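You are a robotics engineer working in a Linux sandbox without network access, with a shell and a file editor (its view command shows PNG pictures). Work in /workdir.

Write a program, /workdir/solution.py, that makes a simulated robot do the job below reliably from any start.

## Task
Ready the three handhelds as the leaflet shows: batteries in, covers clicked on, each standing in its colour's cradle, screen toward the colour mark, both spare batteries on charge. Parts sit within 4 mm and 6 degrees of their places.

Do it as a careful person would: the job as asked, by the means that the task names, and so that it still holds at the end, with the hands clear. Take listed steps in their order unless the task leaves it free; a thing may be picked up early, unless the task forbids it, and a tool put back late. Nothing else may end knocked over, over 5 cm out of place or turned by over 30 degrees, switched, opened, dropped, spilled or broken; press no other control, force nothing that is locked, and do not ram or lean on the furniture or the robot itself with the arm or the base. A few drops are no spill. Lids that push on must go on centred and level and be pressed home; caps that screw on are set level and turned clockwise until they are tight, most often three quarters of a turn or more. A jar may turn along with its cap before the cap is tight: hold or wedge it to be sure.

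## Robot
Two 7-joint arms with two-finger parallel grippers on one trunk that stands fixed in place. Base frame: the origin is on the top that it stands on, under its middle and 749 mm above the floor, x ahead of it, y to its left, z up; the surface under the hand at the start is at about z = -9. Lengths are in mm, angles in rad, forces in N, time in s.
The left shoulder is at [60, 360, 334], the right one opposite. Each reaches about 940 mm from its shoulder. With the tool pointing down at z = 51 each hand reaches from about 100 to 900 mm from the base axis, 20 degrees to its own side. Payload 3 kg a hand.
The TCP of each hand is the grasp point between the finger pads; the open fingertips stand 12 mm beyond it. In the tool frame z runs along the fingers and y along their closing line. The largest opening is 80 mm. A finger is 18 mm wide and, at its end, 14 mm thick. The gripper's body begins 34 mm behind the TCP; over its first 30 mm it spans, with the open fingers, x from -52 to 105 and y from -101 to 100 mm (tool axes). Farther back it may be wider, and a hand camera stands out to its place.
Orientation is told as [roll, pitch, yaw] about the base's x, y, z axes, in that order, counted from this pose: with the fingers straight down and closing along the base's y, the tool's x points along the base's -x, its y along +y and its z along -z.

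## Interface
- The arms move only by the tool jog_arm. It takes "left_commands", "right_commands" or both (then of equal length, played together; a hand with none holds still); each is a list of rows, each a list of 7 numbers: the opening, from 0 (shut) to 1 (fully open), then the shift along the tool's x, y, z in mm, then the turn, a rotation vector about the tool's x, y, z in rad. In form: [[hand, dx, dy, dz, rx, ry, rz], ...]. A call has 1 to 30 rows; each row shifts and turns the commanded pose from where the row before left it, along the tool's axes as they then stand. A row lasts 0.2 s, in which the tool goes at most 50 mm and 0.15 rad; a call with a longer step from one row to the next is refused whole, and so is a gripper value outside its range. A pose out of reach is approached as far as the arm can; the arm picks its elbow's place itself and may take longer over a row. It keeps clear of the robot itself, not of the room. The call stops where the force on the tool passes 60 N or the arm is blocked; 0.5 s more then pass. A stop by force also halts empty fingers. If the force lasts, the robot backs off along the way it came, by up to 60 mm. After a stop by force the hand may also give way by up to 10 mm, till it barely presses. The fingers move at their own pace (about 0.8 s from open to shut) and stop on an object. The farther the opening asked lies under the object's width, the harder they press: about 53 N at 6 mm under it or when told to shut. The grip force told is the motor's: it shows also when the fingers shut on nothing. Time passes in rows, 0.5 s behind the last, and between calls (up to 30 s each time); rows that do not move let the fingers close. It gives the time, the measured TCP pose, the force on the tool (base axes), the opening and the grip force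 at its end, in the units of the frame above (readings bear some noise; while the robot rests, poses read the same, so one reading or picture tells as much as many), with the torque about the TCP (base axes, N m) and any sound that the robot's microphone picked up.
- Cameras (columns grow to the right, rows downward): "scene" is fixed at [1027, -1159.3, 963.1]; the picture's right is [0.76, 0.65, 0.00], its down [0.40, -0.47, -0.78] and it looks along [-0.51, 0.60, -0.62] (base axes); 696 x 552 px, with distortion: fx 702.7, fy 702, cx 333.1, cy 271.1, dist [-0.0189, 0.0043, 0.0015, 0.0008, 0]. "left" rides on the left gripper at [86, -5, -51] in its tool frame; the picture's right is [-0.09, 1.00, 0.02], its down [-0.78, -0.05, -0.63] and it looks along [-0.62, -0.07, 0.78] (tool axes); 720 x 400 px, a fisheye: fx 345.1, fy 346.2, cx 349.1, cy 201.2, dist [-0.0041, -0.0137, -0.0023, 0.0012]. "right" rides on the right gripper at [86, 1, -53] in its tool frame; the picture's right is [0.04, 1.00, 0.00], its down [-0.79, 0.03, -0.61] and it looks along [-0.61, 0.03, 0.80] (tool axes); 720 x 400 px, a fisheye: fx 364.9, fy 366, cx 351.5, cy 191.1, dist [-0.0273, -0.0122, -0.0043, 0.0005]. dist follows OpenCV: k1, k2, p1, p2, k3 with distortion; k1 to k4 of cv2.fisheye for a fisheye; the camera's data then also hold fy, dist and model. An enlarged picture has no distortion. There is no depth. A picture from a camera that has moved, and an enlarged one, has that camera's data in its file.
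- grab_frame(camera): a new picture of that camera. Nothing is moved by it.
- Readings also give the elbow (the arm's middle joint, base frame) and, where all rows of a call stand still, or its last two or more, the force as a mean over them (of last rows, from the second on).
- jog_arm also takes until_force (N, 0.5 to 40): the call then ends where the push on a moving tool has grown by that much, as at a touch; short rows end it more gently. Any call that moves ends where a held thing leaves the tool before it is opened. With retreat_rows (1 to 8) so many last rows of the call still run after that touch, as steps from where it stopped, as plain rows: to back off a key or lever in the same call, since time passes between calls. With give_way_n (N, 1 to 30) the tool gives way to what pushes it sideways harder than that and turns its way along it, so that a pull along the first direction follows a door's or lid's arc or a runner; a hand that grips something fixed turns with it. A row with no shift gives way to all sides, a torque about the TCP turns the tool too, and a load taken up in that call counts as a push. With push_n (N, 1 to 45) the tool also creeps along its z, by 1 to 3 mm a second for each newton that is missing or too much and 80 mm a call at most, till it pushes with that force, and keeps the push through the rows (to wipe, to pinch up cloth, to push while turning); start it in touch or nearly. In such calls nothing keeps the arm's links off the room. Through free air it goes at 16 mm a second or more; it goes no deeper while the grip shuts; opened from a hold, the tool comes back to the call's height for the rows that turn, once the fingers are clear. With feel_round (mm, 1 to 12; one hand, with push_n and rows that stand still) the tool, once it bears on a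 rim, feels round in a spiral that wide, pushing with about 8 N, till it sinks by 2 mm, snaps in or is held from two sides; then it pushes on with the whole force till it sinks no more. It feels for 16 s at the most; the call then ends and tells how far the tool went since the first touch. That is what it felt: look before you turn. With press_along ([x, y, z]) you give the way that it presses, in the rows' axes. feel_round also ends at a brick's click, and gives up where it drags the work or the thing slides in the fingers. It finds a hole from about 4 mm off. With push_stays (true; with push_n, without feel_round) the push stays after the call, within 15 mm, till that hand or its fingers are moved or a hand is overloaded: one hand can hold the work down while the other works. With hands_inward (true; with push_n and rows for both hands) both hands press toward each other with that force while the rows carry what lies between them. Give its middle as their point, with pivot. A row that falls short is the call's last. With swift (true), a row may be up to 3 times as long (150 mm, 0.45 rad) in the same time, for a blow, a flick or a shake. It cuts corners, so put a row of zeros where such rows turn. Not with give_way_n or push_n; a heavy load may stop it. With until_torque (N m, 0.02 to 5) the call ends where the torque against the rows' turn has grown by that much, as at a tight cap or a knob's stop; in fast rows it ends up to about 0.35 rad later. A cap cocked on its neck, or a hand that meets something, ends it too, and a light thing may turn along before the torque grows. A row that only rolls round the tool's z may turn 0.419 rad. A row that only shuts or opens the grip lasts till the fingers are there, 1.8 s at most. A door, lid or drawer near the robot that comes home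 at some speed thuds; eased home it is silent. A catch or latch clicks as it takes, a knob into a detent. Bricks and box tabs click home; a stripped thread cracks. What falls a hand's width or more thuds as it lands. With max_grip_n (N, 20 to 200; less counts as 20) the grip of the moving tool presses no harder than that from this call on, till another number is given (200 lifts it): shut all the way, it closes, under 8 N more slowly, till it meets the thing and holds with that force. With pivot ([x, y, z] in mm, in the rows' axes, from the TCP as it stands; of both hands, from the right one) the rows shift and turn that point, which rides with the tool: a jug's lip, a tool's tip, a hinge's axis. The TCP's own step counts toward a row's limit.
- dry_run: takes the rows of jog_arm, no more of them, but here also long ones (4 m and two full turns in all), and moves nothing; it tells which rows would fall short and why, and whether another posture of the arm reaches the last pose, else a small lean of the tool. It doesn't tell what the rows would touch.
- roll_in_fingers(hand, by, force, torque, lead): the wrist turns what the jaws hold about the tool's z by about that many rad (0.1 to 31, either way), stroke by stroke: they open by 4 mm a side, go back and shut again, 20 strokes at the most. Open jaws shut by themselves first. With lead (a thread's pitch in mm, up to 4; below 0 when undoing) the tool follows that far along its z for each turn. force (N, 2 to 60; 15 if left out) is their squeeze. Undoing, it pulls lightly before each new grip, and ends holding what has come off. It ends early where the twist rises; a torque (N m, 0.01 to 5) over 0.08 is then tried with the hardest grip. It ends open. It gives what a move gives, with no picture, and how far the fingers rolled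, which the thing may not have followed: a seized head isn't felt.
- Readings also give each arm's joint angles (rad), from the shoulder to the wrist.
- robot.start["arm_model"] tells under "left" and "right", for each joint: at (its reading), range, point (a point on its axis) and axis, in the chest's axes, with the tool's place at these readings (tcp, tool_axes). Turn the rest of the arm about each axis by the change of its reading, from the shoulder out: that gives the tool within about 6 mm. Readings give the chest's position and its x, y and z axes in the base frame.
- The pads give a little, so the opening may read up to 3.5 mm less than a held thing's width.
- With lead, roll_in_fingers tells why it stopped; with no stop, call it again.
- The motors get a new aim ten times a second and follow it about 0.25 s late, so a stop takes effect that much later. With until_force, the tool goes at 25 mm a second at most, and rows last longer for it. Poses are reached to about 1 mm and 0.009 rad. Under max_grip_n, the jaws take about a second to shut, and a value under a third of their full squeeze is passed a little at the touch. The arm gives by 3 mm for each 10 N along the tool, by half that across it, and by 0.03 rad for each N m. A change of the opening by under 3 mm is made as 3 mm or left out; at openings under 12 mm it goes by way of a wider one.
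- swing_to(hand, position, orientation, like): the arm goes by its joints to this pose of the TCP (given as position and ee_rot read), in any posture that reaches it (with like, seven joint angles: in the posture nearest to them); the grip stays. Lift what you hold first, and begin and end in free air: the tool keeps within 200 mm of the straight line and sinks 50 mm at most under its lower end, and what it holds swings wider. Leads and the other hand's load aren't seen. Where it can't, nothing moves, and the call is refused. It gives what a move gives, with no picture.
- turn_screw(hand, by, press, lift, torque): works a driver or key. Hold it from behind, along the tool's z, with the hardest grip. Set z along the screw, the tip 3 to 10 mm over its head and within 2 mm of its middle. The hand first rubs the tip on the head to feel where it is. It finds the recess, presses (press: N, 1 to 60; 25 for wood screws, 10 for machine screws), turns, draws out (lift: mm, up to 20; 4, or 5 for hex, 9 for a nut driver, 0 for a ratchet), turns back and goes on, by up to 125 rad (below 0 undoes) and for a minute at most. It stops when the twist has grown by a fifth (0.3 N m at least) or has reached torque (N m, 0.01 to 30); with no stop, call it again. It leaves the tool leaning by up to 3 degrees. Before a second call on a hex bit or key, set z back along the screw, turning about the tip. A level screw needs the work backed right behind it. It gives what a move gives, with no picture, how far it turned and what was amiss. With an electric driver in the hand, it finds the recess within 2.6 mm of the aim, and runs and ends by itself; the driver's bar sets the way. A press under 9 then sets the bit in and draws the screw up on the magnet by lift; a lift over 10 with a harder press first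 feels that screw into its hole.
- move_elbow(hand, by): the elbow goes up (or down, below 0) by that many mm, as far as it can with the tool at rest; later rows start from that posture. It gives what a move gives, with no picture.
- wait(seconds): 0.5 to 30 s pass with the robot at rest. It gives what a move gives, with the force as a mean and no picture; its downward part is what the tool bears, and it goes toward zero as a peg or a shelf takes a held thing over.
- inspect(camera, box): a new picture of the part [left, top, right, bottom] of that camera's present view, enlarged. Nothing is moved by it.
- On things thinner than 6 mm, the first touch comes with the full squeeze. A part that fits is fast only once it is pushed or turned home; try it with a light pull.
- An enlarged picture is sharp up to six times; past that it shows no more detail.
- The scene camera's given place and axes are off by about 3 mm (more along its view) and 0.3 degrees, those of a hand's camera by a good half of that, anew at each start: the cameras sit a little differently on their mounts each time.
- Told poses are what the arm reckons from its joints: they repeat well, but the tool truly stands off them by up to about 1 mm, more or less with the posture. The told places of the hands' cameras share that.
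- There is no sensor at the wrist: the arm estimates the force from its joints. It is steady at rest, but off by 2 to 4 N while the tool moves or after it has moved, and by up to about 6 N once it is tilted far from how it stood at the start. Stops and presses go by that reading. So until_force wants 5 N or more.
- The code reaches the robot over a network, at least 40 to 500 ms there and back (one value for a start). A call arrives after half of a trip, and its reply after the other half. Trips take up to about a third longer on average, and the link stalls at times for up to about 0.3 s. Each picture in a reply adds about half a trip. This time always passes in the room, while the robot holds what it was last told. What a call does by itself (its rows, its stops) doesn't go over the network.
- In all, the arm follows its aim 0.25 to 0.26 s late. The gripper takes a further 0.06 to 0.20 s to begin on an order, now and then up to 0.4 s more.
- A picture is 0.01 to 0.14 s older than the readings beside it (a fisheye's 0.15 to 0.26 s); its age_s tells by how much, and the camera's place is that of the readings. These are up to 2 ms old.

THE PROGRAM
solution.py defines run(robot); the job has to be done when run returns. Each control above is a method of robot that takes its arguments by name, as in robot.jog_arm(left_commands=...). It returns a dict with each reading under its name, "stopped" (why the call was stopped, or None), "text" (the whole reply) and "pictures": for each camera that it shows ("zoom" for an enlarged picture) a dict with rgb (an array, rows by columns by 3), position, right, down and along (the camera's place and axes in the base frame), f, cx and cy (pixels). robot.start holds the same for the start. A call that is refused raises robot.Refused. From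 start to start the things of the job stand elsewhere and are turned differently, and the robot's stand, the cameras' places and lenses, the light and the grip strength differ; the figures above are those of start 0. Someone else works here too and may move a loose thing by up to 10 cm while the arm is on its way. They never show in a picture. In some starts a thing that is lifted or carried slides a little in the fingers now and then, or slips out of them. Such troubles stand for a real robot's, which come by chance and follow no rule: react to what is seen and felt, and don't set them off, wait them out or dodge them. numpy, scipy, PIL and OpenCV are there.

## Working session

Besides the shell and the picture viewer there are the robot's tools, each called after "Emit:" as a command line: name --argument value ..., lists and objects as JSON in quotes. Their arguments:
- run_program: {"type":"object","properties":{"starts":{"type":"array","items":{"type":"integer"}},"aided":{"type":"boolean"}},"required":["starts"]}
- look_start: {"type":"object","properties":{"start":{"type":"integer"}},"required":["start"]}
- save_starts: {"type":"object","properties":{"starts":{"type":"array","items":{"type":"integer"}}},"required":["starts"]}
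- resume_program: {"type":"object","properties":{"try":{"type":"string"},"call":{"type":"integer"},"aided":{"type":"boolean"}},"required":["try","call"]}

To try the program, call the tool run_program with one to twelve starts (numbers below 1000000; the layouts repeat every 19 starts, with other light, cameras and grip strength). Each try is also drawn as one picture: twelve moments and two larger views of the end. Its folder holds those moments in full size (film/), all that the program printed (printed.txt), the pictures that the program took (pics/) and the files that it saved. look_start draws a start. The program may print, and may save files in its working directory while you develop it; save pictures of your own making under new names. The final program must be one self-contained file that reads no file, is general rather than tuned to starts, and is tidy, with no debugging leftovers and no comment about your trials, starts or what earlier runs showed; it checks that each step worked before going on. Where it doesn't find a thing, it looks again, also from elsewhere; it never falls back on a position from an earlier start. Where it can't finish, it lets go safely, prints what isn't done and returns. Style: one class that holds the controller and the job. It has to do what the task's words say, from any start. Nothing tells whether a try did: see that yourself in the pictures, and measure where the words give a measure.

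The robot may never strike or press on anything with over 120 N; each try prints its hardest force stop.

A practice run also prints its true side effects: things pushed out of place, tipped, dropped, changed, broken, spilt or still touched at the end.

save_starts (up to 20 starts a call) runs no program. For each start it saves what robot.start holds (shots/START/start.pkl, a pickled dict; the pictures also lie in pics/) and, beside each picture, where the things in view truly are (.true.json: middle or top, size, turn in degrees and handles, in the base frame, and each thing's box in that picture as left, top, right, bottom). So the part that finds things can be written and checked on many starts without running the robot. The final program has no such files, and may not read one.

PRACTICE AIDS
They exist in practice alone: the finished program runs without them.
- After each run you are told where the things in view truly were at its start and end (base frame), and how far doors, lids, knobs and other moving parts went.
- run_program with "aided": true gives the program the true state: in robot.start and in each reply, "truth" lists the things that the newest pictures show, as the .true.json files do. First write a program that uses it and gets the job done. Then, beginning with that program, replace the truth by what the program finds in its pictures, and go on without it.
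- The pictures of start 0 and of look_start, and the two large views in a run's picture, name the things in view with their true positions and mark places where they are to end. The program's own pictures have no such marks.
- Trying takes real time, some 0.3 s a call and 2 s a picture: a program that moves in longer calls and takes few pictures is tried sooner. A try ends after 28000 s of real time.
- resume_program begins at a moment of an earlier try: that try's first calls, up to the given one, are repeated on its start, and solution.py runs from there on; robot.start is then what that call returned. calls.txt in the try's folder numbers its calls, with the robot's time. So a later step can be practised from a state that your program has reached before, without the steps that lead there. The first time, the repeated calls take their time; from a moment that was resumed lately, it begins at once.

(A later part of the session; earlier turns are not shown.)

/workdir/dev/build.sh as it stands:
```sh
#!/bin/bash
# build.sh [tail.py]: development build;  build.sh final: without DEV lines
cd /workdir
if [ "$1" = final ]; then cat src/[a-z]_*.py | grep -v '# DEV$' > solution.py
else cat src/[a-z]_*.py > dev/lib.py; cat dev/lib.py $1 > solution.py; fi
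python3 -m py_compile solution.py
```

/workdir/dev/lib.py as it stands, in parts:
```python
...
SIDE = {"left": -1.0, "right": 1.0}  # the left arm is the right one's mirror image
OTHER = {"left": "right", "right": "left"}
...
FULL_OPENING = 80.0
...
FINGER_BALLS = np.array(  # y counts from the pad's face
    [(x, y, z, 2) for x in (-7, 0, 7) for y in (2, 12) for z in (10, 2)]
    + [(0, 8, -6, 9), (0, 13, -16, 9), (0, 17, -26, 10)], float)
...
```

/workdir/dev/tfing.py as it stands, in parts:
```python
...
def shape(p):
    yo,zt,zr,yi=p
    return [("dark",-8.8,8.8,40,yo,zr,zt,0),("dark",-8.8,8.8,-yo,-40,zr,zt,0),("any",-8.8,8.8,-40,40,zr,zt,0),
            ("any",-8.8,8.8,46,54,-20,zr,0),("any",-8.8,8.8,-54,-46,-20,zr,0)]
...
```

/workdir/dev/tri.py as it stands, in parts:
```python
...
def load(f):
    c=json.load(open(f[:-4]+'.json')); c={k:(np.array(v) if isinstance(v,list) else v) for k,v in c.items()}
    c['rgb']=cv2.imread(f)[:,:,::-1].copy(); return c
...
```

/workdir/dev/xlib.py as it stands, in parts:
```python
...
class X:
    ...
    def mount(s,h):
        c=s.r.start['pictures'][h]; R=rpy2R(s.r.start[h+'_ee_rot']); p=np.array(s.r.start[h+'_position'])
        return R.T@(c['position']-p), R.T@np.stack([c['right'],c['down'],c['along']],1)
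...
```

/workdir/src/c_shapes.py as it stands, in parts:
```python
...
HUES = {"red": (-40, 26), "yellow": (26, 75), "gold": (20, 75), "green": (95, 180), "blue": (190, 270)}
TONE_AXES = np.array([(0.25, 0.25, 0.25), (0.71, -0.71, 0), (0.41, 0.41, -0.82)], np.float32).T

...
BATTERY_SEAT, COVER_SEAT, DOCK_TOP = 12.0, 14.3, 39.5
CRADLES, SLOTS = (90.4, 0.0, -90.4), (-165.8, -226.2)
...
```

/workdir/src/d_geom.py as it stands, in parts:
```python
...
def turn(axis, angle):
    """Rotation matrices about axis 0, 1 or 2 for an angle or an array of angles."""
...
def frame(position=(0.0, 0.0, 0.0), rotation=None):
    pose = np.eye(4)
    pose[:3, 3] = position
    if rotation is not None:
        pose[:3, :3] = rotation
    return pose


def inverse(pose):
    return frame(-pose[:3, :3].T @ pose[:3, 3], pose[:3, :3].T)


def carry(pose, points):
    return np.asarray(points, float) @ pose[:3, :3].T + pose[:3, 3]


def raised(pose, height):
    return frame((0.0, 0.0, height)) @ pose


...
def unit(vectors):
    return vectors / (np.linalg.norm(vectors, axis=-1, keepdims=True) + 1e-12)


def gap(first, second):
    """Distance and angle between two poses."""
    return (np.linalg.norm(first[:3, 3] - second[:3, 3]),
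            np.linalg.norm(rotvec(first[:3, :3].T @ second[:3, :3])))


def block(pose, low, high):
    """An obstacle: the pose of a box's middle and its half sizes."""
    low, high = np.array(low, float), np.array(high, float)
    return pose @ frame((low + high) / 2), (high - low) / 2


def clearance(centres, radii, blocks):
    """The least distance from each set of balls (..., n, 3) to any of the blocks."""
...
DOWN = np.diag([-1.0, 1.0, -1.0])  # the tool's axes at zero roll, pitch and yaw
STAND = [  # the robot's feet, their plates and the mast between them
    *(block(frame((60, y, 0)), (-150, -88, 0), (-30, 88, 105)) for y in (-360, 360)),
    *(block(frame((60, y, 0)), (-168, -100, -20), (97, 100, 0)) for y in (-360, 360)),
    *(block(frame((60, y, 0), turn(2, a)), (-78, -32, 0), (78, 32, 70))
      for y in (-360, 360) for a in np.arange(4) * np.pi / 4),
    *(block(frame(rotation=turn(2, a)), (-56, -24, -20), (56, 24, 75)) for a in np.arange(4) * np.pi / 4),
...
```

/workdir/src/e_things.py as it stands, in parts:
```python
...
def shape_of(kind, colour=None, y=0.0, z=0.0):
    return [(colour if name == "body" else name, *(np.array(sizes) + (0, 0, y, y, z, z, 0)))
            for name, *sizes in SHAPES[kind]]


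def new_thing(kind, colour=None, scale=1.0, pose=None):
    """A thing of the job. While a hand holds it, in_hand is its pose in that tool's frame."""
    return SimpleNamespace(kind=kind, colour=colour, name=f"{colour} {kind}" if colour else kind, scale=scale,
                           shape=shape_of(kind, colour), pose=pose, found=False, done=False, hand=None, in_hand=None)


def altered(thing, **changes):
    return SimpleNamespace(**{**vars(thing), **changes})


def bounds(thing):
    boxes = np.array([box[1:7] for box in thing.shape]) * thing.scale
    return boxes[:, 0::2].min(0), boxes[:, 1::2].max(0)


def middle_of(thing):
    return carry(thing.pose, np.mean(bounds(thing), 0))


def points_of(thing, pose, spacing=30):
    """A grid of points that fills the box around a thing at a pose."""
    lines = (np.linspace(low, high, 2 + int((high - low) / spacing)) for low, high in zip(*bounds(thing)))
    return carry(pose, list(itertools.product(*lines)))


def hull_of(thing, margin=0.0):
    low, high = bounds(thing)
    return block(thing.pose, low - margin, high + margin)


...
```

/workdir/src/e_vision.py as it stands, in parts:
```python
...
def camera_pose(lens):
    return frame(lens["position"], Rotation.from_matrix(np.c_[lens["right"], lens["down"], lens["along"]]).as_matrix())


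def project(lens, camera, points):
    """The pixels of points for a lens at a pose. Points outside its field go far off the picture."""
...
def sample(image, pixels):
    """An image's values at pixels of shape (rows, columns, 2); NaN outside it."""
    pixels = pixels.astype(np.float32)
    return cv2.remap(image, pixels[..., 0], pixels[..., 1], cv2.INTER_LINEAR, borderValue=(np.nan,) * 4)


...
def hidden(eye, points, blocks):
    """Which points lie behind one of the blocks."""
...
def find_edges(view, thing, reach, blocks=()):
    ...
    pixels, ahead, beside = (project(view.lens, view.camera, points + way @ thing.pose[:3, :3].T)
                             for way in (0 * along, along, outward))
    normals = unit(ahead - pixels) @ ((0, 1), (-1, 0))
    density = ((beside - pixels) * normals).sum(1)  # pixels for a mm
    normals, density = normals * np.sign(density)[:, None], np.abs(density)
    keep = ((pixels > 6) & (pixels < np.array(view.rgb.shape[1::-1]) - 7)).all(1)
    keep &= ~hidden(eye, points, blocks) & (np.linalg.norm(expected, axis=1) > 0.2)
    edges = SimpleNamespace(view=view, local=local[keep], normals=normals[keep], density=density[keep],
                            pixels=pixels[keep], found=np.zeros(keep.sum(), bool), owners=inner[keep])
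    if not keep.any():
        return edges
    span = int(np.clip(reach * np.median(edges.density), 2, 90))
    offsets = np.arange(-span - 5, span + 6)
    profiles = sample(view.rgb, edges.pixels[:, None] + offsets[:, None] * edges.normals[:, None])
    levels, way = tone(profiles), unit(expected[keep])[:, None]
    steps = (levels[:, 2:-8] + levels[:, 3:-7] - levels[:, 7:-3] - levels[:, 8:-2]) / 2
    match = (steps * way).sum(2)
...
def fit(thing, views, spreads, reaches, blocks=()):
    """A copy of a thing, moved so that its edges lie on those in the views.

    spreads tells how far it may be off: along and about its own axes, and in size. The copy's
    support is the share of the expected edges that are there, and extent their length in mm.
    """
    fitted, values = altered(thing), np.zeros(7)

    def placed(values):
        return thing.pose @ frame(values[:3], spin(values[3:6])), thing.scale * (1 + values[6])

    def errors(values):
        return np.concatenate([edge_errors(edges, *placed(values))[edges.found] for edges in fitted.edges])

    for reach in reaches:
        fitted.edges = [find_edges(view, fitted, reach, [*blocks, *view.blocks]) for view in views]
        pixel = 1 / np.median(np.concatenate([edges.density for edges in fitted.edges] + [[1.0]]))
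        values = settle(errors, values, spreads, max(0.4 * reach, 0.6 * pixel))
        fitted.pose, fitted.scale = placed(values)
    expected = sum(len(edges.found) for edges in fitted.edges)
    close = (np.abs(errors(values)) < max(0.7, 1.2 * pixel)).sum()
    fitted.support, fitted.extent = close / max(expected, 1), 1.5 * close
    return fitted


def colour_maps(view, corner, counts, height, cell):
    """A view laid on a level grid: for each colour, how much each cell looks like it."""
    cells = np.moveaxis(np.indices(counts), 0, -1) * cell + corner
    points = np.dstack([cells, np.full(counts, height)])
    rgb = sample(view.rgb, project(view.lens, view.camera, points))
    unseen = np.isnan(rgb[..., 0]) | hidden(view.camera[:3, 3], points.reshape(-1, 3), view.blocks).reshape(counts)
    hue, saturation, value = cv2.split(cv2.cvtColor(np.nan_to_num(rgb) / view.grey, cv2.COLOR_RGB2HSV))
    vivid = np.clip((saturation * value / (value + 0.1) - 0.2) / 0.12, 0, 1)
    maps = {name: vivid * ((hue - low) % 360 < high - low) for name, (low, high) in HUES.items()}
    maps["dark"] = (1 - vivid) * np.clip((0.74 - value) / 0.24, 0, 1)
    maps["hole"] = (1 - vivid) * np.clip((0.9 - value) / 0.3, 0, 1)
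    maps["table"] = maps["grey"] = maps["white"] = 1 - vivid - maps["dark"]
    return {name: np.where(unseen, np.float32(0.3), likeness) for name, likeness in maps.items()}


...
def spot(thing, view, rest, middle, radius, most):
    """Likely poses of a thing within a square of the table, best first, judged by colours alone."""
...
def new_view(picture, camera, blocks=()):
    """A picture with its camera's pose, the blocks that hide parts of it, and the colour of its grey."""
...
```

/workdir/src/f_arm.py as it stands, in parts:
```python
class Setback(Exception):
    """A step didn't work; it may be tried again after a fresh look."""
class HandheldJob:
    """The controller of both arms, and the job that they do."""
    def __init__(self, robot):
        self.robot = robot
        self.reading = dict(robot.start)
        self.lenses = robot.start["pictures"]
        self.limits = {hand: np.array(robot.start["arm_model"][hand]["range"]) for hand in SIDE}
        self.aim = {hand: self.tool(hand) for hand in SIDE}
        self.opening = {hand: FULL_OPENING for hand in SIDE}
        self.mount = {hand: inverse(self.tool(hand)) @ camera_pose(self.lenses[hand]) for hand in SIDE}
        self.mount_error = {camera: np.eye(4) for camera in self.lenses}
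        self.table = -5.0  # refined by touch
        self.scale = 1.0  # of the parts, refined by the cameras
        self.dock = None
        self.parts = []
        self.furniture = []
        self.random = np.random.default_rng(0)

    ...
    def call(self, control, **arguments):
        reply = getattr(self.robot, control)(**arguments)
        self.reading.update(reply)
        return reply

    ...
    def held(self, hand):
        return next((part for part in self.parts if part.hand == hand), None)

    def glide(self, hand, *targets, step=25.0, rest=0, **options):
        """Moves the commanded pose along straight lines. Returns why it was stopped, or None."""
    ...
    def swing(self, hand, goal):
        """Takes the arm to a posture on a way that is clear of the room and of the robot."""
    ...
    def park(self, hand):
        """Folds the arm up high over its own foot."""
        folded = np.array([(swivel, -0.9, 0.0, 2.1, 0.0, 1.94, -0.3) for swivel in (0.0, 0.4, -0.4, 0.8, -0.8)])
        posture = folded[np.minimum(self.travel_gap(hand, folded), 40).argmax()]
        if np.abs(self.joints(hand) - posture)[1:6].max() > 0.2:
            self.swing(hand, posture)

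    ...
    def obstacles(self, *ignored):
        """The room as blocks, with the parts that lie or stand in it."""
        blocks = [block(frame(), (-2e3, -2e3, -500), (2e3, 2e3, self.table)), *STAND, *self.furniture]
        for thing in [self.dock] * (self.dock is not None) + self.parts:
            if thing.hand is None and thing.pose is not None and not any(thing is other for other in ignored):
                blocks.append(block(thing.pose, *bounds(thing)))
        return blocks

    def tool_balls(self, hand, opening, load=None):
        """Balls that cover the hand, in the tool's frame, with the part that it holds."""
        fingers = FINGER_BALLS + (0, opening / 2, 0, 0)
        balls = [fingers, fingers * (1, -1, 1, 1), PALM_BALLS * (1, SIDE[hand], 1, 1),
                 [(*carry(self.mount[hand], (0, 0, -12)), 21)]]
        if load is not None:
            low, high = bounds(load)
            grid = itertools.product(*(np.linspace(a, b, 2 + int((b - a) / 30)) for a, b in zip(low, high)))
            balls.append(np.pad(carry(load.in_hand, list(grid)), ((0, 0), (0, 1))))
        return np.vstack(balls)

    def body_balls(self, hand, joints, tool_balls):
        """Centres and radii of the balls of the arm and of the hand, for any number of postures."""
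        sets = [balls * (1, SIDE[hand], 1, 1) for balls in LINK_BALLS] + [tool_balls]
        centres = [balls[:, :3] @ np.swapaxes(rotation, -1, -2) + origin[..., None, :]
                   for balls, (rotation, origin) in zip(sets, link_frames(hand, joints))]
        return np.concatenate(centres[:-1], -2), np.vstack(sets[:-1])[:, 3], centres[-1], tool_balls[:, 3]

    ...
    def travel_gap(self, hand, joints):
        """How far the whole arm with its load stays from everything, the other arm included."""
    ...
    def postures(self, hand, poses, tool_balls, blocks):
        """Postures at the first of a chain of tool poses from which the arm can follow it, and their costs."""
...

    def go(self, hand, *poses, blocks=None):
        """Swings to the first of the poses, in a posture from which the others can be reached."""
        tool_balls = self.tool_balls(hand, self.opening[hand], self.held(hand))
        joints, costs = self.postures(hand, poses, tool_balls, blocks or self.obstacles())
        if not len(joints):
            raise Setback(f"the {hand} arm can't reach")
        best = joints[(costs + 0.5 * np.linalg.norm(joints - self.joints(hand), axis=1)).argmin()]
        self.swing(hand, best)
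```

```bash
cd /workdir && python3 - <<'EOF'
s=open('src/e_vision.py').read()
s=s.replace('''    unseen = np.isnan(rgb[..., 0]) | hidden(view.camera[:3, 3], points.reshape(-1, 3), view.blocks).reshape(counts)
''','''    unseen = np.isnan(rgb[..., 0])
''')
s=s.replace("found=np.zeros(keep.sum(), bool), owners=inner[keep])","found=np.zeros(keep.sum(), bool), count=len(keep))")
s=s.replace('''    spreads tells how far it may be off: along and about its own axes, and in size. The copy's
    support is the share of the expected edges that are there, and extent their length in mm.
''','''    spreads tells how far it may be off: along and about its own axes, and in size. The copy's
    coverage is the share of its edges that should be in sight, and support the share of those that are there.
''')
s=s.replace("    fitted.support, fitted.extent = close / max(expected, 1), 1.5 * close\n","    fitted.support, fitted.coverage = close / max(expected, 1), expected / sum(edges.count for edges in fitted.edges)\n")
s=s.rstrip()+'''


def stereo_points(views, plane, size):
    """Points of a pattern that two views show near a plane, which spans size along its x and y."""
    grid = carry(plane, np.dstack([*np.meshgrid(*map(np.arange, size)), np.zeros(size[::-1])]))
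    flat = [np.nan_to_num(sample(view.rgb, project(view.lens, view.camera, grid)).mean(2)) for view in views]
    flat = [np.clip(128 * image / (cv2.GaussianBlur(image, (0, 0), 8) + 1), 0, 255).astype(np.uint8) for image in flat]
    first = cv2.goodFeaturesToTrack(flat[0], 1500, 0.01, 5)
    second, followed, _ = cv2.calcOpticalFlowPyrLK(*flat, first, None, winSize=(15, 15))
    back = cv2.calcOpticalFlowPyrLK(*flat[::-1], second, None, winSize=(15, 15))[0]
    sure = (followed[:, 0] > 0) & (np.linalg.norm(back - first, axis=2)[:, 0] < 0.5)
    eyes = [view.camera[:3, 3] for view in views]
    rays = [unit(carry(plane, np.pad(spots[sure, 0], ((0, 0), (0, 1)))) - eye) for spots, eye in zip((first, second), eyes)]
    across = np.cross(*rays)
    depths = (np.cross(eyes[1] - eyes[0], rays[1]) * across).sum(1) / (across ** 2).sum(1)
    return (eyes[0] + depths[:, None] * rays[0])[np.abs(unit(across) @ (eyes[1] - eyes[0])) < 1]

'''
open('src/e_vision.py','w').write(s)

s=open('src/f_arm.py').read()
s=s.replace('''        self.table = -5.0  # refined by touch
        self.scale = 1.0  # of the parts, refined by the cameras
        self.dock = None
        self.parts = []
        self.furniture = []
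''','''        self.table = -5.0  # its height, until the dock has been measured
        self.dock = new_thing("dock")
        self.parts = []
        self.walls, self.leaflet = [], []
''')
s=s.replace('''*STAND, *self.furniture]
        for thing in [self.dock] * (self.dock is not None) + self.parts:
            if thing.hand is None and thing.pose is not None and not any(thing is other for other in ignored):
                blocks.append(block(thing.pose, *bounds(thing)))
        return blocks
''','''*STAND, *self.walls, *self.leaflet]
        return blocks + self.hulls(*ignored)

    def hulls(self, *ignored):
        return [hull_of(thing) for thing in [self.dock, *self.parts]
                if thing.found and thing.hand is None and not any(thing is other for other in ignored)]
''')
s=s.replace('''            low, high = bounds(load)
            grid = itertools.product(*(np.linspace(a, b, 2 + int((b - a) / 30)) for a, b in zip(low, high)))
            balls.append(np.pad(carry(load.in_hand, list(grid)), ((0, 0), (0, 1))))
''','''            balls.append(np.pad(points_of(load, load.in_hand), ((0, 0), (0, 1))))
''')
a=s.index("    def go(self")
s=s[:a]+'''    def go(self, hand, poses, blocks):
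        """Parks the other arm and swings to the first of the poses, in a posture that reaches the others too."""
        self.park(OTHER[hand])
        joints, costs = self.postures(hand, poses, self.tool_balls(hand, self.opening[hand]), blocks)
        if not len(joints):
            raise Setback(f"the {hand} arm can't reach")
        costs = costs + 0.5 * np.linalg.norm(joints - self.joints(hand), axis=1)
        self.swing(hand, joints[(costs + 0.1 * np.clip(20 - self.travel_gap(hand, joints), 0, None)).argmin()])

'''
open('src/f_arm.py','w').write(s)
EOF
cat > src/g_look.py <<'EOF'
    # ------------------------------------------------------------ looking

    def view(self, camera, points=None):
        """A new picture; with points, an enlarged one of the square around them."""
        lens = self.lenses[camera]
        if points is None:
            picture = self.robot.grab_frame(camera=camera)["pictures"][camera]
        else:
            size = np.array(lens["rgb"].shape[1::-1])
            pose = self.tool(camera) @ self.mount[camera] if camera in SIDE else camera_pose(lens)
            pixels = project(lens, pose, points)
            pixels = np.clip(pixels[(pixels > -1e3).all(1)] if pixels.max() > 0 else [size / 2], 0, size)
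            side = int(np.clip(np.ptp(pixels, axis=0).max() + 50, 120, size.min()))
            corner = np.clip((pixels.min(0) + pixels.max(0) - side) / 2, 0, size - side).astype(int)
            picture = self.robot.inspect(camera=camera, box=np.r_[corner, corner + side].tolist())["pictures"]["zoom"]
        return new_view(picture, camera_pose(picture) @ self.mount_error[camera], self.robot_blocks())

    def robot_blocks(self):
        """The robot and what it holds, as blocks that hide things from the cameras."""
        blocks = list(STAND)
        for hand in SIDE:
            tool, half = self.tool(hand), self.reading[hand + "_opening"] / 2
            centres, radii, _, _ = self.body_balls(hand, self.joints(hand), FINGER_BALLS)
            blocks += [(frame(centre), np.full(3, 0.85 * radius)) for centre, radius in zip(centres, radii)]
            blocks.append(block(tool, (-22, -102, -100), (22, 102, -33)))
            for finger in (tool, tool @ frame(rotation=turn(2, np.pi))):
                blocks += [block(finger, (-10, half - 3, -7), (10, half + 16, 11)),
                           block(finger, (-11, half + 4, -34), (11, half + 28, -4))]
        return blocks

    def look_at(self, point, distance, hands=tuple(SIDE), yaws=(0, 1.57, -1.57), tilts=(0.5, 0.1)):
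        """Takes a hand's camera to a place from which it sees the point. Returns that hand."""
        options, blocks = [], self.obstacles()
        for hand, yaw, tilt in itertools.product(hands, yaws, tilts):
            rotation = self.dock.pose[:3, :3] @ turn(2, yaw) @ turn(1, tilt) @ DOWN
            pose = frame(point - rotation @ carry(self.mount[hand], (0, -0.08 * distance, distance)), rotation)
            cost = self.reach_cost(hand, [pose], self.tool_balls(hand, FULL_OPENING, self.held(hand)), blocks, 30)
            options.append((cost + np.dot(gap(pose, self.tool(hand)), (0.001, 0.3)) - tilt, hand, pose))
        cost, hand, pose = min(options, key=lambda option: option[0])
        if not np.isfinite(cost):
            raise Setback("no hand can look there")
        self.go(hand, [pose], blocks)
        self.call("wait", seconds=0.8)
        return hand

    def get_bearings(self):
        """Finds the dock, and from it the table's height, the things' size and the limits of the room."""
        for hand in SIDE:
            self.glide(hand, raised(self.aim[hand], max(420 - self.aim[hand][2, 3], 1)))
        for colour, y in zip(BODY_COLOURS, CRADLES):
            self.dock.shape += shape_of("marks", colour, y)
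        self.find_dock()
        pose = self.dock.pose
        self.walls = [block(pose, (330, -2e3, -100), (900, 2e3, 2e3)),
                      *(block(pose, (-900, near, -100), (900, far, 340)) for near, far in ((-2e3, -850), (850, 2e3)))]
        self.leaflet = [block(pose @ frame((45, 0, 0), turn(1, 0.55)), (0, -450, 0), (150, 450, 380))]  # until measured
        for hand in sorted(SIDE, key=lambda hand: -SIDE[hand] * middle_of(self.dock)[1]):
            self.look_at((pose[0, 3] - 170, pose[1, 3] - 250 * SIDE[hand], 0), 400, [hand])
            self.calibrate(hand)
        self.measure_dock()
        self.measure_leaflet()

    def find_dock(self):
        def views():
            for picture in self.lenses.values():
                yield new_view(picture, camera_pose(picture))
            for hand in SIDE:
                yield self.view(hand)
                self.park(hand)
                yield self.view(hand)
                yield self.view("scene")

        for view in views():
            for pose in spot(self.dock, view, frame((0, 0, self.table)), (400, 0), 700, 2):
                dock = fit(altered(self.dock, pose=pose), [view], (10, 10, 0, 0, 0, 0.1, 0.05), (10, 6, 4, 3))
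                print(f"dock {dock.pose[:3, 3].round(1)} s {dock.scale:.3f} sup {dock.support:.2f} cov {dock.coverage:.2f}")  # DEV
                if dock.support > 0.5 and dock.coverage > 0.6:
                    self.dock.pose, self.dock.scale, self.dock.found = dock.pose, dock.scale, True
                    return
        raise Setback("the dock is nowhere to be seen")

    def calibrate(self, hand):
        """Corrects the place of a hand's camera by where it sees the open fingertips."""
        view = altered(self.view(hand), camera=self.mount[hand], blocks=[])
        tips = fit(new_thing("fingertips", pose=frame()), [view], (4, 4, 4, 0, 0, 0, 0), (7, 5, 3, 1.5, 0.7))
        print(f"tips {hand} {tips.pose[:3, 3].round(2)} sup {tips.support:.2f} cov {tips.coverage:.2f}")  # DEV
        if tips.support > 0.7 and tips.coverage > 0.35:
            self.mount_error[hand] = inverse(self.mount[hand]) @ inverse(tips.pose) @ self.mount[hand]
            self.mount[hand] = self.mount[hand] @ self.mount_error[hand]

    def measure_dock(self):
        views, hands = [], tuple(SIDE)
        for y in (-165, 45):
            hands = [self.look_at(carry(self.dock.pose, (0, y, DOCK_TOP)), 210, hands, (0,), (0.3,))]
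            views.append(self.view(hands[0], points_of(self.dock, self.dock.pose)))
        dock = fit(self.dock, views, (10, 10, 8, 0, 0, 0.03, 0.03), (14, 10, 6, 4, 2, 1, 0.7))
        print(f"dock {dock.pose[:3, 3].round(1)} s {dock.scale:.4f} sup {dock.support:.2f} cov {dock.coverage:.2f}")  # DEV
        if dock.support < 0.6:
            raise Setback("the dock doesn't look as expected")
        self.dock.pose, self.dock.scale, self.table = dock.pose, dock.scale, dock.pose[2, 3]
        low, high = bounds(dock)
        self.walls.append(block(dock.pose, (-12, low[1] - 20, 0), (12, high[1] + 20, 8)))  # its screw lugs

    def measure_leaflet(self):
        """Finds the plane and the extent of the leaflet's print from two pictures taken side by side."""
        dock = self.dock.pose
        nominal = dock @ frame((130, 600, 0), turn(1, -0.96) @ turn(2, -np.pi / 2))
        for y in (-50, -200, 100):
            hand = self.look_at(carry(dock, (200, y, 130)), 470, yaws=(0,), tilts=(0.0, -0.2, 0.2))
            views = [self.view(hand)]
            self.glide(hand, self.aim[hand] @ frame((0, -40 * SIDE[hand], 0)), rest=5)
            points = stereo_points(views + [self.view(hand)], nominal, (1200, 520))
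            local = carry(inverse(dock), points)
            points = points[(local[:, 0] > 50) & (local[:, 0] < 450) & (local[:, 2] > 25) & (local[:, 2] < 380)]
            if len(points) < 60:
                continue
            triples = self.random.choice(points, (200, 3))
            normals = unit(np.cross(triples[:, 1] - triples[:, 0], triples[:, 2] - triples[:, 0]))
            near = np.abs(np.einsum("tpi,ti->tp", points - triples[:, :1], normals)) < 6
            points = points[near[(near.sum(1) * np.abs(normals).max(1).round(3).astype(bool)).argmax()]]
            points = points[(np.linalg.norm(points[:, None] - points, axis=2) < 50).sum(1) > 3]
            if len(points) < 50:
                continue
            normal = np.linalg.svd(points - points.mean(0), full_matrices=False)[2][2]
            normal *= np.sign(normal[2])
            along = unit(np.cross((0, 0, 1), normal))
            sheet = frame(points.mean(0), np.c_[along, np.cross(normal, along), normal])
            local = carry(inverse(sheet), points)
            low, high = local.min(0) - 30, local.max(0) + 30
            self.leaflet = [block(sheet, (low[0], -500, -200), (high[0], high[1], 3))]
            print("leaflet", len(points), normal.round(2), carry(sheet, [(x, v, 0) for v in ((self.table - sheet[2, 3]) / sheet[2, 1], high[1]) for x in (low[0], high[0])]).round().tolist())  # DEV
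            return

    def search(self, view, middle, radius):
        """Looks for the missing parts in a view, within a square of the table."""
        for name in dict.fromkeys(part.name for part in self.parts if not part.found):
            missing = [part for part in self.parts if part.name == name and not part.found]
            model, fits = missing[0], []
            for pose in spot(model, view, frame((0, 0, self.table)), middle, radius, 2 * len(missing) + 4):
                if self.is_free(altered(model, pose=pose), -9):
                    fits.append(fit(altered(model, pose=pose), [view], ON_TABLE, (8, 5, 3, 2), self.hulls()))
            for seen in sorted(fits, key=lambda seen: -seen.support * seen.coverage):
                print(f"  {name} {middle_of(seen).round()} sup {seen.support:.2f} cov {seen.coverage:.2f} free {self.is_free(seen, -4)}") if seen.support > 0.45 else None  # DEV
                if missing and seen.support > 0.7 and seen.coverage > 0.7 and self.is_free(seen, -4):
                    part = missing.pop(0)
                    part.pose, part.found = seen.pose, True

    def is_free(self, part, margin, *ignored):
        """Whether a part on the table would stay that far from everything else."""
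        points = points_of(part, part.pose, 12)
        points[:, 2] = self.table + 6
        return clearance(points, 0, self.obstacles(*ignored)[1:]) > margin

    def find_missing(self):
        """Looks over the table until all parts are found: first where they were, then widely, then closely."""
        places = [(middle_of(part), 330) for part in self.parts if not part.found and part.pose is not None]
        places += [(carry(self.dock.pose, (-140, y, 0)), 470) for y in (-60, -420, 300)]
        places += [(carry(self.dock.pose, (x, y, 0)), 330) for y in range(-650, 560, 240) for x in (-340, -130, 80)]
        for middle, distance in places:
            for camera in ("scene", "hand"):
                if all(part.found for part in self.parts):
                    return
                radius = 0.6 * distance
                try:
                    camera = camera if camera == "scene" else self.look_at(middle, distance)
                except Setback:
                    continue
                print("search", camera, middle.round())  # DEV
                around = middle + radius * np.array([(1, 0, 0), (0, 1, 0), (-1, 0, 0), (0, -1, 0)])
                self.search(self.view(camera, around), middle, radius + 60)

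EOF
cat > src/h_plan.py <<'EOF'
    # ------------------------------------------------------------ planning

    def reach_cost(self, hand, poses, balls, blocks, margin=1.0):
        """How awkward it is to take the tool through a chain of poses; infinite if it can't be done."""
        centres = np.array([carry(pose, balls[:, :3]) for pose in poses])
        centres = np.vstack([centres, *np.linspace(centres[:-1], centres[1:], 8)])
        room = clearance(centres, balls[:, 3], blocks[1:]).min()
        if min(room, clearance(centres, balls[:, 3], blocks[:1]).min()) < margin:
            return np.inf
        return self.postures(hand, poses, balls, blocks)[1].min(initial=np.inf) + 1.5 * np.exp(-room / 4)

EOF
python3 - <<'EOF'
s=open('/workdir/src/c_shapes.py').read()
s=s.replace('TONE_AXES =','BODY_COLOURS = ("red", "yellow", "blue")\nTONE_AXES =')
s=s.rstrip()+'''

# How far a thing may be from where it is expected: along its axes, about them, and in size.
ON_TABLE = (8, 8, 0, 0, 0, 0.15, 0)
SEEN_CLOSELY = (6, 6, 1.5, 0.004, 0.004, 0.1, 0)
IN_FINGERS = (6, 2, 6, 0.03, 0.15, 0.03, 0)

'''
open('/workdir/src/c_shapes.py','w').write(s)
s=open('/workdir/src/d_geom.py').read()
s=s.replace("(-168, -100, -20), (97, 100, 0))","(-168, -100, -20), (97, 100, 16))")
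open('/workdir/src/d_geom.py','w').write(s)
EOF
cat > dev/t.py <<'EOF'

def run(robot):
    import time
    j = HandheldJob(robot); t0=time.time()
    try:
        j.get_bearings(); print('T',time.time()-t0, j.reading['clock'])
        j.parts = [new_thing("handheld", c, j.dock.scale) for c in BODY_COLOURS] + [new_thing(k, None, j.dock.scale) for k in ["battery"]*5+["cover"]*3]
        j.find_missing()
    except Setback as e: print('SETBACK', e)
    print('T',time.time()-t0, j.reading['clock'])
    for p in j.parts: print(p.name, p.found and middle_of(p).round(1))
EOF
dev/build.sh dev/t.py
```

```text
(no output)
```

Emit:
run_program --starts '[1,16]'

```text
start 1: the program ran to its end; ended at 52 s after 34 calls; force stops 0; side effects: none; picture: runs/012_start1/film.png
truly, at the start (base frame, mm): red handheld middle [301.0, -186.0, 8.0], turned 89.0 degrees; battery middle [255.0, -102.0, -1.0], turned 44.0 degrees; yellow handheld middle [280.0, 11.0, 8.0], turned -74.0 degrees; battery middle [325.0, -399.0, -1.0], turned 36.0 degrees; blue handheld middle [248.0, -274.0, 8.0], turned 83.0 degrees; battery middle [437.0, -641.0, -1.0], turned 16.0 degrees; battery middle [454.0, -522.0, -1.0], turned 26.0 degrees; battery middle [403.0, 219.0, -1.0], turned 124.0 degrees; battery cover middle [132.0, 219.0, 0.0], turned 101.0 degrees; battery cover middle [112.0, 70.0, 0.0], turned 59.0 degrees; battery cover middle [362.0, -522.0, 0.0], turned -166.0 degrees; leaflet middle [629.0, -261.0, 125.0], turned -79.0 degrees
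truly, at the end (base frame, mm): red handheld middle [301.0, -186.0, 8.0], turned 89.0 degrees; battery middle [255.0, -102.0, -1.0], turned 44.0 degrees; yellow handheld middle [280.0, 11.0, 8.0], turned -74.0 degrees; battery middle [325.0, -399.0, -1.0], turned 36.0 degrees; blue handheld middle [248.0, -274.0, 8.0], turned 83.0 degrees; battery middle [437.0, -641.0, -1.0], turned 16.0 degrees; battery middle [454.0, -522.0, -1.0], turned 26.0 degrees; battery middle [403.0, 219.0, -1.0], turned 124.0 degrees; battery cover middle [132.0, 219.0, 0.0], turned 101.0 degrees; battery cover middle [112.0, 70.0, 0.0], turned 59.0 degrees; battery cover middle [362.0, -522.0, 0.0], turned -166.0 degrees
3
dock [420.9 -91.8 -11.4] s 1.0649 sup 0.98 cov 0.48
   posture off [0.12 0.08 0.27 1.52 0.05 1.73 0.36] [0.01 0.08 0.39 1.52 0.04 1.73 0.36]
leaflet 267 [-0.85 -0.16  0.51] [[486.0, -58.0, -11.0], [569.0, -502.0, -11.0], [649.0, -27.0, 269.0], [732.0, -472.0, 269.0]]
T 18.473536729812622 32.1
search scene [ 284. -158.  -11.]
  red handheld [ 309. -196.    3.] sup 0.99 cov 0.50 free False
  yellow handheld [287.   3.   3.] sup 0.93 cov 1.00 free True
  yellow handheld [263.  -3.   3.] sup 0.51 cov 0.98 free False
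  blue handheld [ 254. -284.    3.] sup 1.00 cov 0.32 free True
  battery [ 262. -111.   -5.] sup 0.87 cov 1.00 free True
  battery [ 332. -410.   -5.] sup 0.73 cov 0.68 free True
  cover [118.  62.  -4.] sup 0.97 cov 1.00 free True
search right [ 284. -158.  -11.]
  red handheld [ 298. -188.    3.] sup 0.94 cov 1.00 free True
  red handheld [ 312. -188.    3.] sup 0.46 cov 0.92 free False
  blue handheld [ 245. -275.    3.] sup 0.93 cov 1.00 free True
  blue handheld [ 268. -278.    3.] sup 0.54 cov 1.00 free False
  battery [ 322. -401.   -5.] sup 0.99 cov 1.00 free True
  battery [ 252. -104.   -5.] sup 0.97 cov 0.51 free False
  cover [110.  68.  -4.] sup 1.00 cov 0.53 free False
  cover [507.  61.  -4.] sup 0.50 cov 0.04 free True
search scene [ 299. -517.  -11.]
  battery [ 463. -535.   -5.] sup 0.79 cov 0.50 free True
  battery [ 447. -655.   -5.] sup 0.77 cov 0.35 free True
  battery [ 333. -411.   -5.] sup 0.52 cov 0.28 free False
  cover [ 367. -521.   -4.] sup 0.51 cov 0.99 free True
search right [ 299. -517.  -11.]
  battery [ 452. -524.   -5.] sup 1.00 cov 1.00 free True
  battery [ 435. -643.   -5.] sup 0.93 cov 1.00 free True
  battery [ 322. -401.   -5.] sup 0.92 cov 0.33 free False
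  cover [ 360. -525.   -4.] sup 0.99 cov 1.00 free True
search scene [268. 202. -11.]
  battery [ 263. -111.   -5.] sup 0.70 cov 0.27 free False
  cover [137. 213.  -4.] sup 0.96 cov 0.87 free True
  cover [110.  67.  -4.] sup 1.00 cov 0.52 free False
search left [268. 202. -11.]
  battery [404. 222.  -5.] sup 0.92 cov 1.00 free True
  battery [ 253. -102.   -5.] sup 0.93 cov 0.54 free False
T 34.73570775985718 51.8
red handheld [ 297.9 -188.1    3.2]
yellow handheld [286.7   3.5   3.2]
blue handheld [ 244.5 -275.4    3.2]
battery [ 262.3 -111.    -5. ]
battery [ 321.7 -400.9   -5. ]
battery [ 451.9 -524.5   -5. ]
battery [ 434.5 -643.4   -5. ]
battery [404.  221.9  -5. ]
cover [117.8  62.5  -4.1]
cover [ 359.6 -524.7   -4.1]
cover [137.  213.   -4.1]

start 16: the program ran to its end; ended at 44 s after 31 calls; force stops 0; side effects: none; picture: runs/012_start16/film.png
truly, at the start (base frame, mm): red handheld middle [143.0, 217.0, 13.0], turned -89.0 degrees; battery middle [108.0, -187.0, 5.0], turned -163.0 degrees; yellow handheld middle [214.0, 83.0, 13.0], turned 67.0 degrees; battery middle [287.0, -135.0, 5.0], turned -47.0 degrees; blue handheld middle [135.0, -41.0, 13.0], turned 99.0 degrees; battery middle [-14.0, -216.0, 5.0], turned -4.0 degrees; battery middle [464.0, -234.0, 5.0], turned -9.0 degrees; battery middle [366.0, -212.0, 5.0], turned -121.0 degrees; battery cover middle [394.0, 298.0, 6.0], turned -117.0 degrees; battery cover middle [254.0, 294.0, 6.0], turned 55.0 degrees; battery cover middle [321.0, 465.0, 6.0], turned -171.0 degrees; leaflet middle [611.0, 66.0, 131.0], turned -89.0 degrees
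truly, at the end (base frame, mm): red handheld middle [143.0, 217.0, 13.0], turned -89.0 degrees; battery middle [108.0, -187.0, 5.0], turned -163.0 degrees; yellow handheld middle [214.0, 83.0, 13.0], turned 67.0 degrees; battery middle [287.0, -135.0, 5.0], turned -47.0 degrees; blue handheld middle [135.0, -41.0, 13.0], turned 99.0 degrees; battery middle [-14.0, -216.0, 5.0], turned -4.0 degrees; battery middle [464.0, -234.0, 5.0], turned -9.0 degrees; battery middle [366.0, -212.0, 5.0], turned -121.0 degrees; battery cover middle [394.0, 298.0, 6.0], turned -117.0 degrees; battery cover middle [254.0, 294.0, 6.0], turned 55.0 degrees; battery cover middle [321.0, 465.0, 6.0], turned -171.0 degrees
dock [404.6 116.   -5. ] s 0.965 sup 0.64 cov 0.60
tips right [ 1.1  -1.08 -1.43] sup 0.86 cov 0.13
tips left [-1.14  0.52 -1.36] sup 1.00 cov 0.10
dock [ 3.984e+02  1.143e+02 -1.000e-01] s 0.9565 sup 0.99 cov 0.54
leaflet 329 [-0.86 -0.02  0.5 ] [[508.0, 288.0, -0.0], [516.0, -176.0, -0.0], [671.0, 291.0, 281.0], [679.0, -173.0, 281.0]]
T 18.3553307056427 31.6
search scene [252.  72.  -0.]
  red handheld [147. 217.  13.] sup 0.93 cov 1.00 free True
  yellow handheld [218.  83.  13.] sup 0.87 cov 1.00 free True
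  yellow handheld [218.  82.  13.] sup 0.70 cov 1.00 free False
  blue handheld [139. -41.  13.] sup 0.92 cov 0.89 free True
  blue handheld [161. -38.  13.] sup 0.47 cov 0.96 free False
  battery [ -10. -216.    6.] sup 1.00 cov 1.00 free True
  battery [ 112. -188.    6.] sup 0.99 cov 1.00 free True
  battery [ 291. -135.    6.] sup 0.92 cov 1.00 free True
  battery [ 469. -235.    6.] sup 0.74 cov 1.00 free True
  cover [259. 294.   6.] sup 0.99 cov 1.00 free True
  cover [399. 299.   6.] sup 0.93 cov 1.00 free True
  cover [385. 294.   6.] sup 0.45 cov 0.99 free False
search left [252.  72.  -0.]
  battery [ 368. -213.    6.] sup 0.99 cov 1.00 free True
  battery [ 288. -136.    6.] sup 0.99 cov 0.46 free False
  battery [ 110. -188.    6.] sup 1.00 cov 0.40 free False
  battery [ -12. -217.    6.] sup 0.99 cov 0.33 free False
  cover [396. 296.   6.] sup 0.92 cov 0.53 free False
  cover [258. 291.   6.] sup 0.82 cov 0.52 free False
search scene [ 209. -286.   -0.]
search right [ 209. -286.   -0.]
search scene [296. 429.  -0.]
  cover [326. 465.   6.] sup 0.95 cov 1.00 free True
  cover [259. 294.   6.] sup 0.96 cov 0.48 free False
  cover [399. 298.   6.] sup 0.77 cov 0.44 free False
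T 29.705761671066284 43.9
red handheld [146.9 217.2  13.1]
yellow handheld [218.2  82.7  13.1]
blue handheld [139.1 -41.   13.1]
battery [ -10.  -216.3    5.7]
battery [ 112.3 -187.9    5.7]
battery [ 291.2 -135.2    5.7]
battery [ 468.8 -234.8    5.7]
battery [ 367.5 -213.1    5.7]
cover [258.9 294.1   6.5]
cover [399.2 298.6   6.5]
cover [326.1 465.3   6.5]
```

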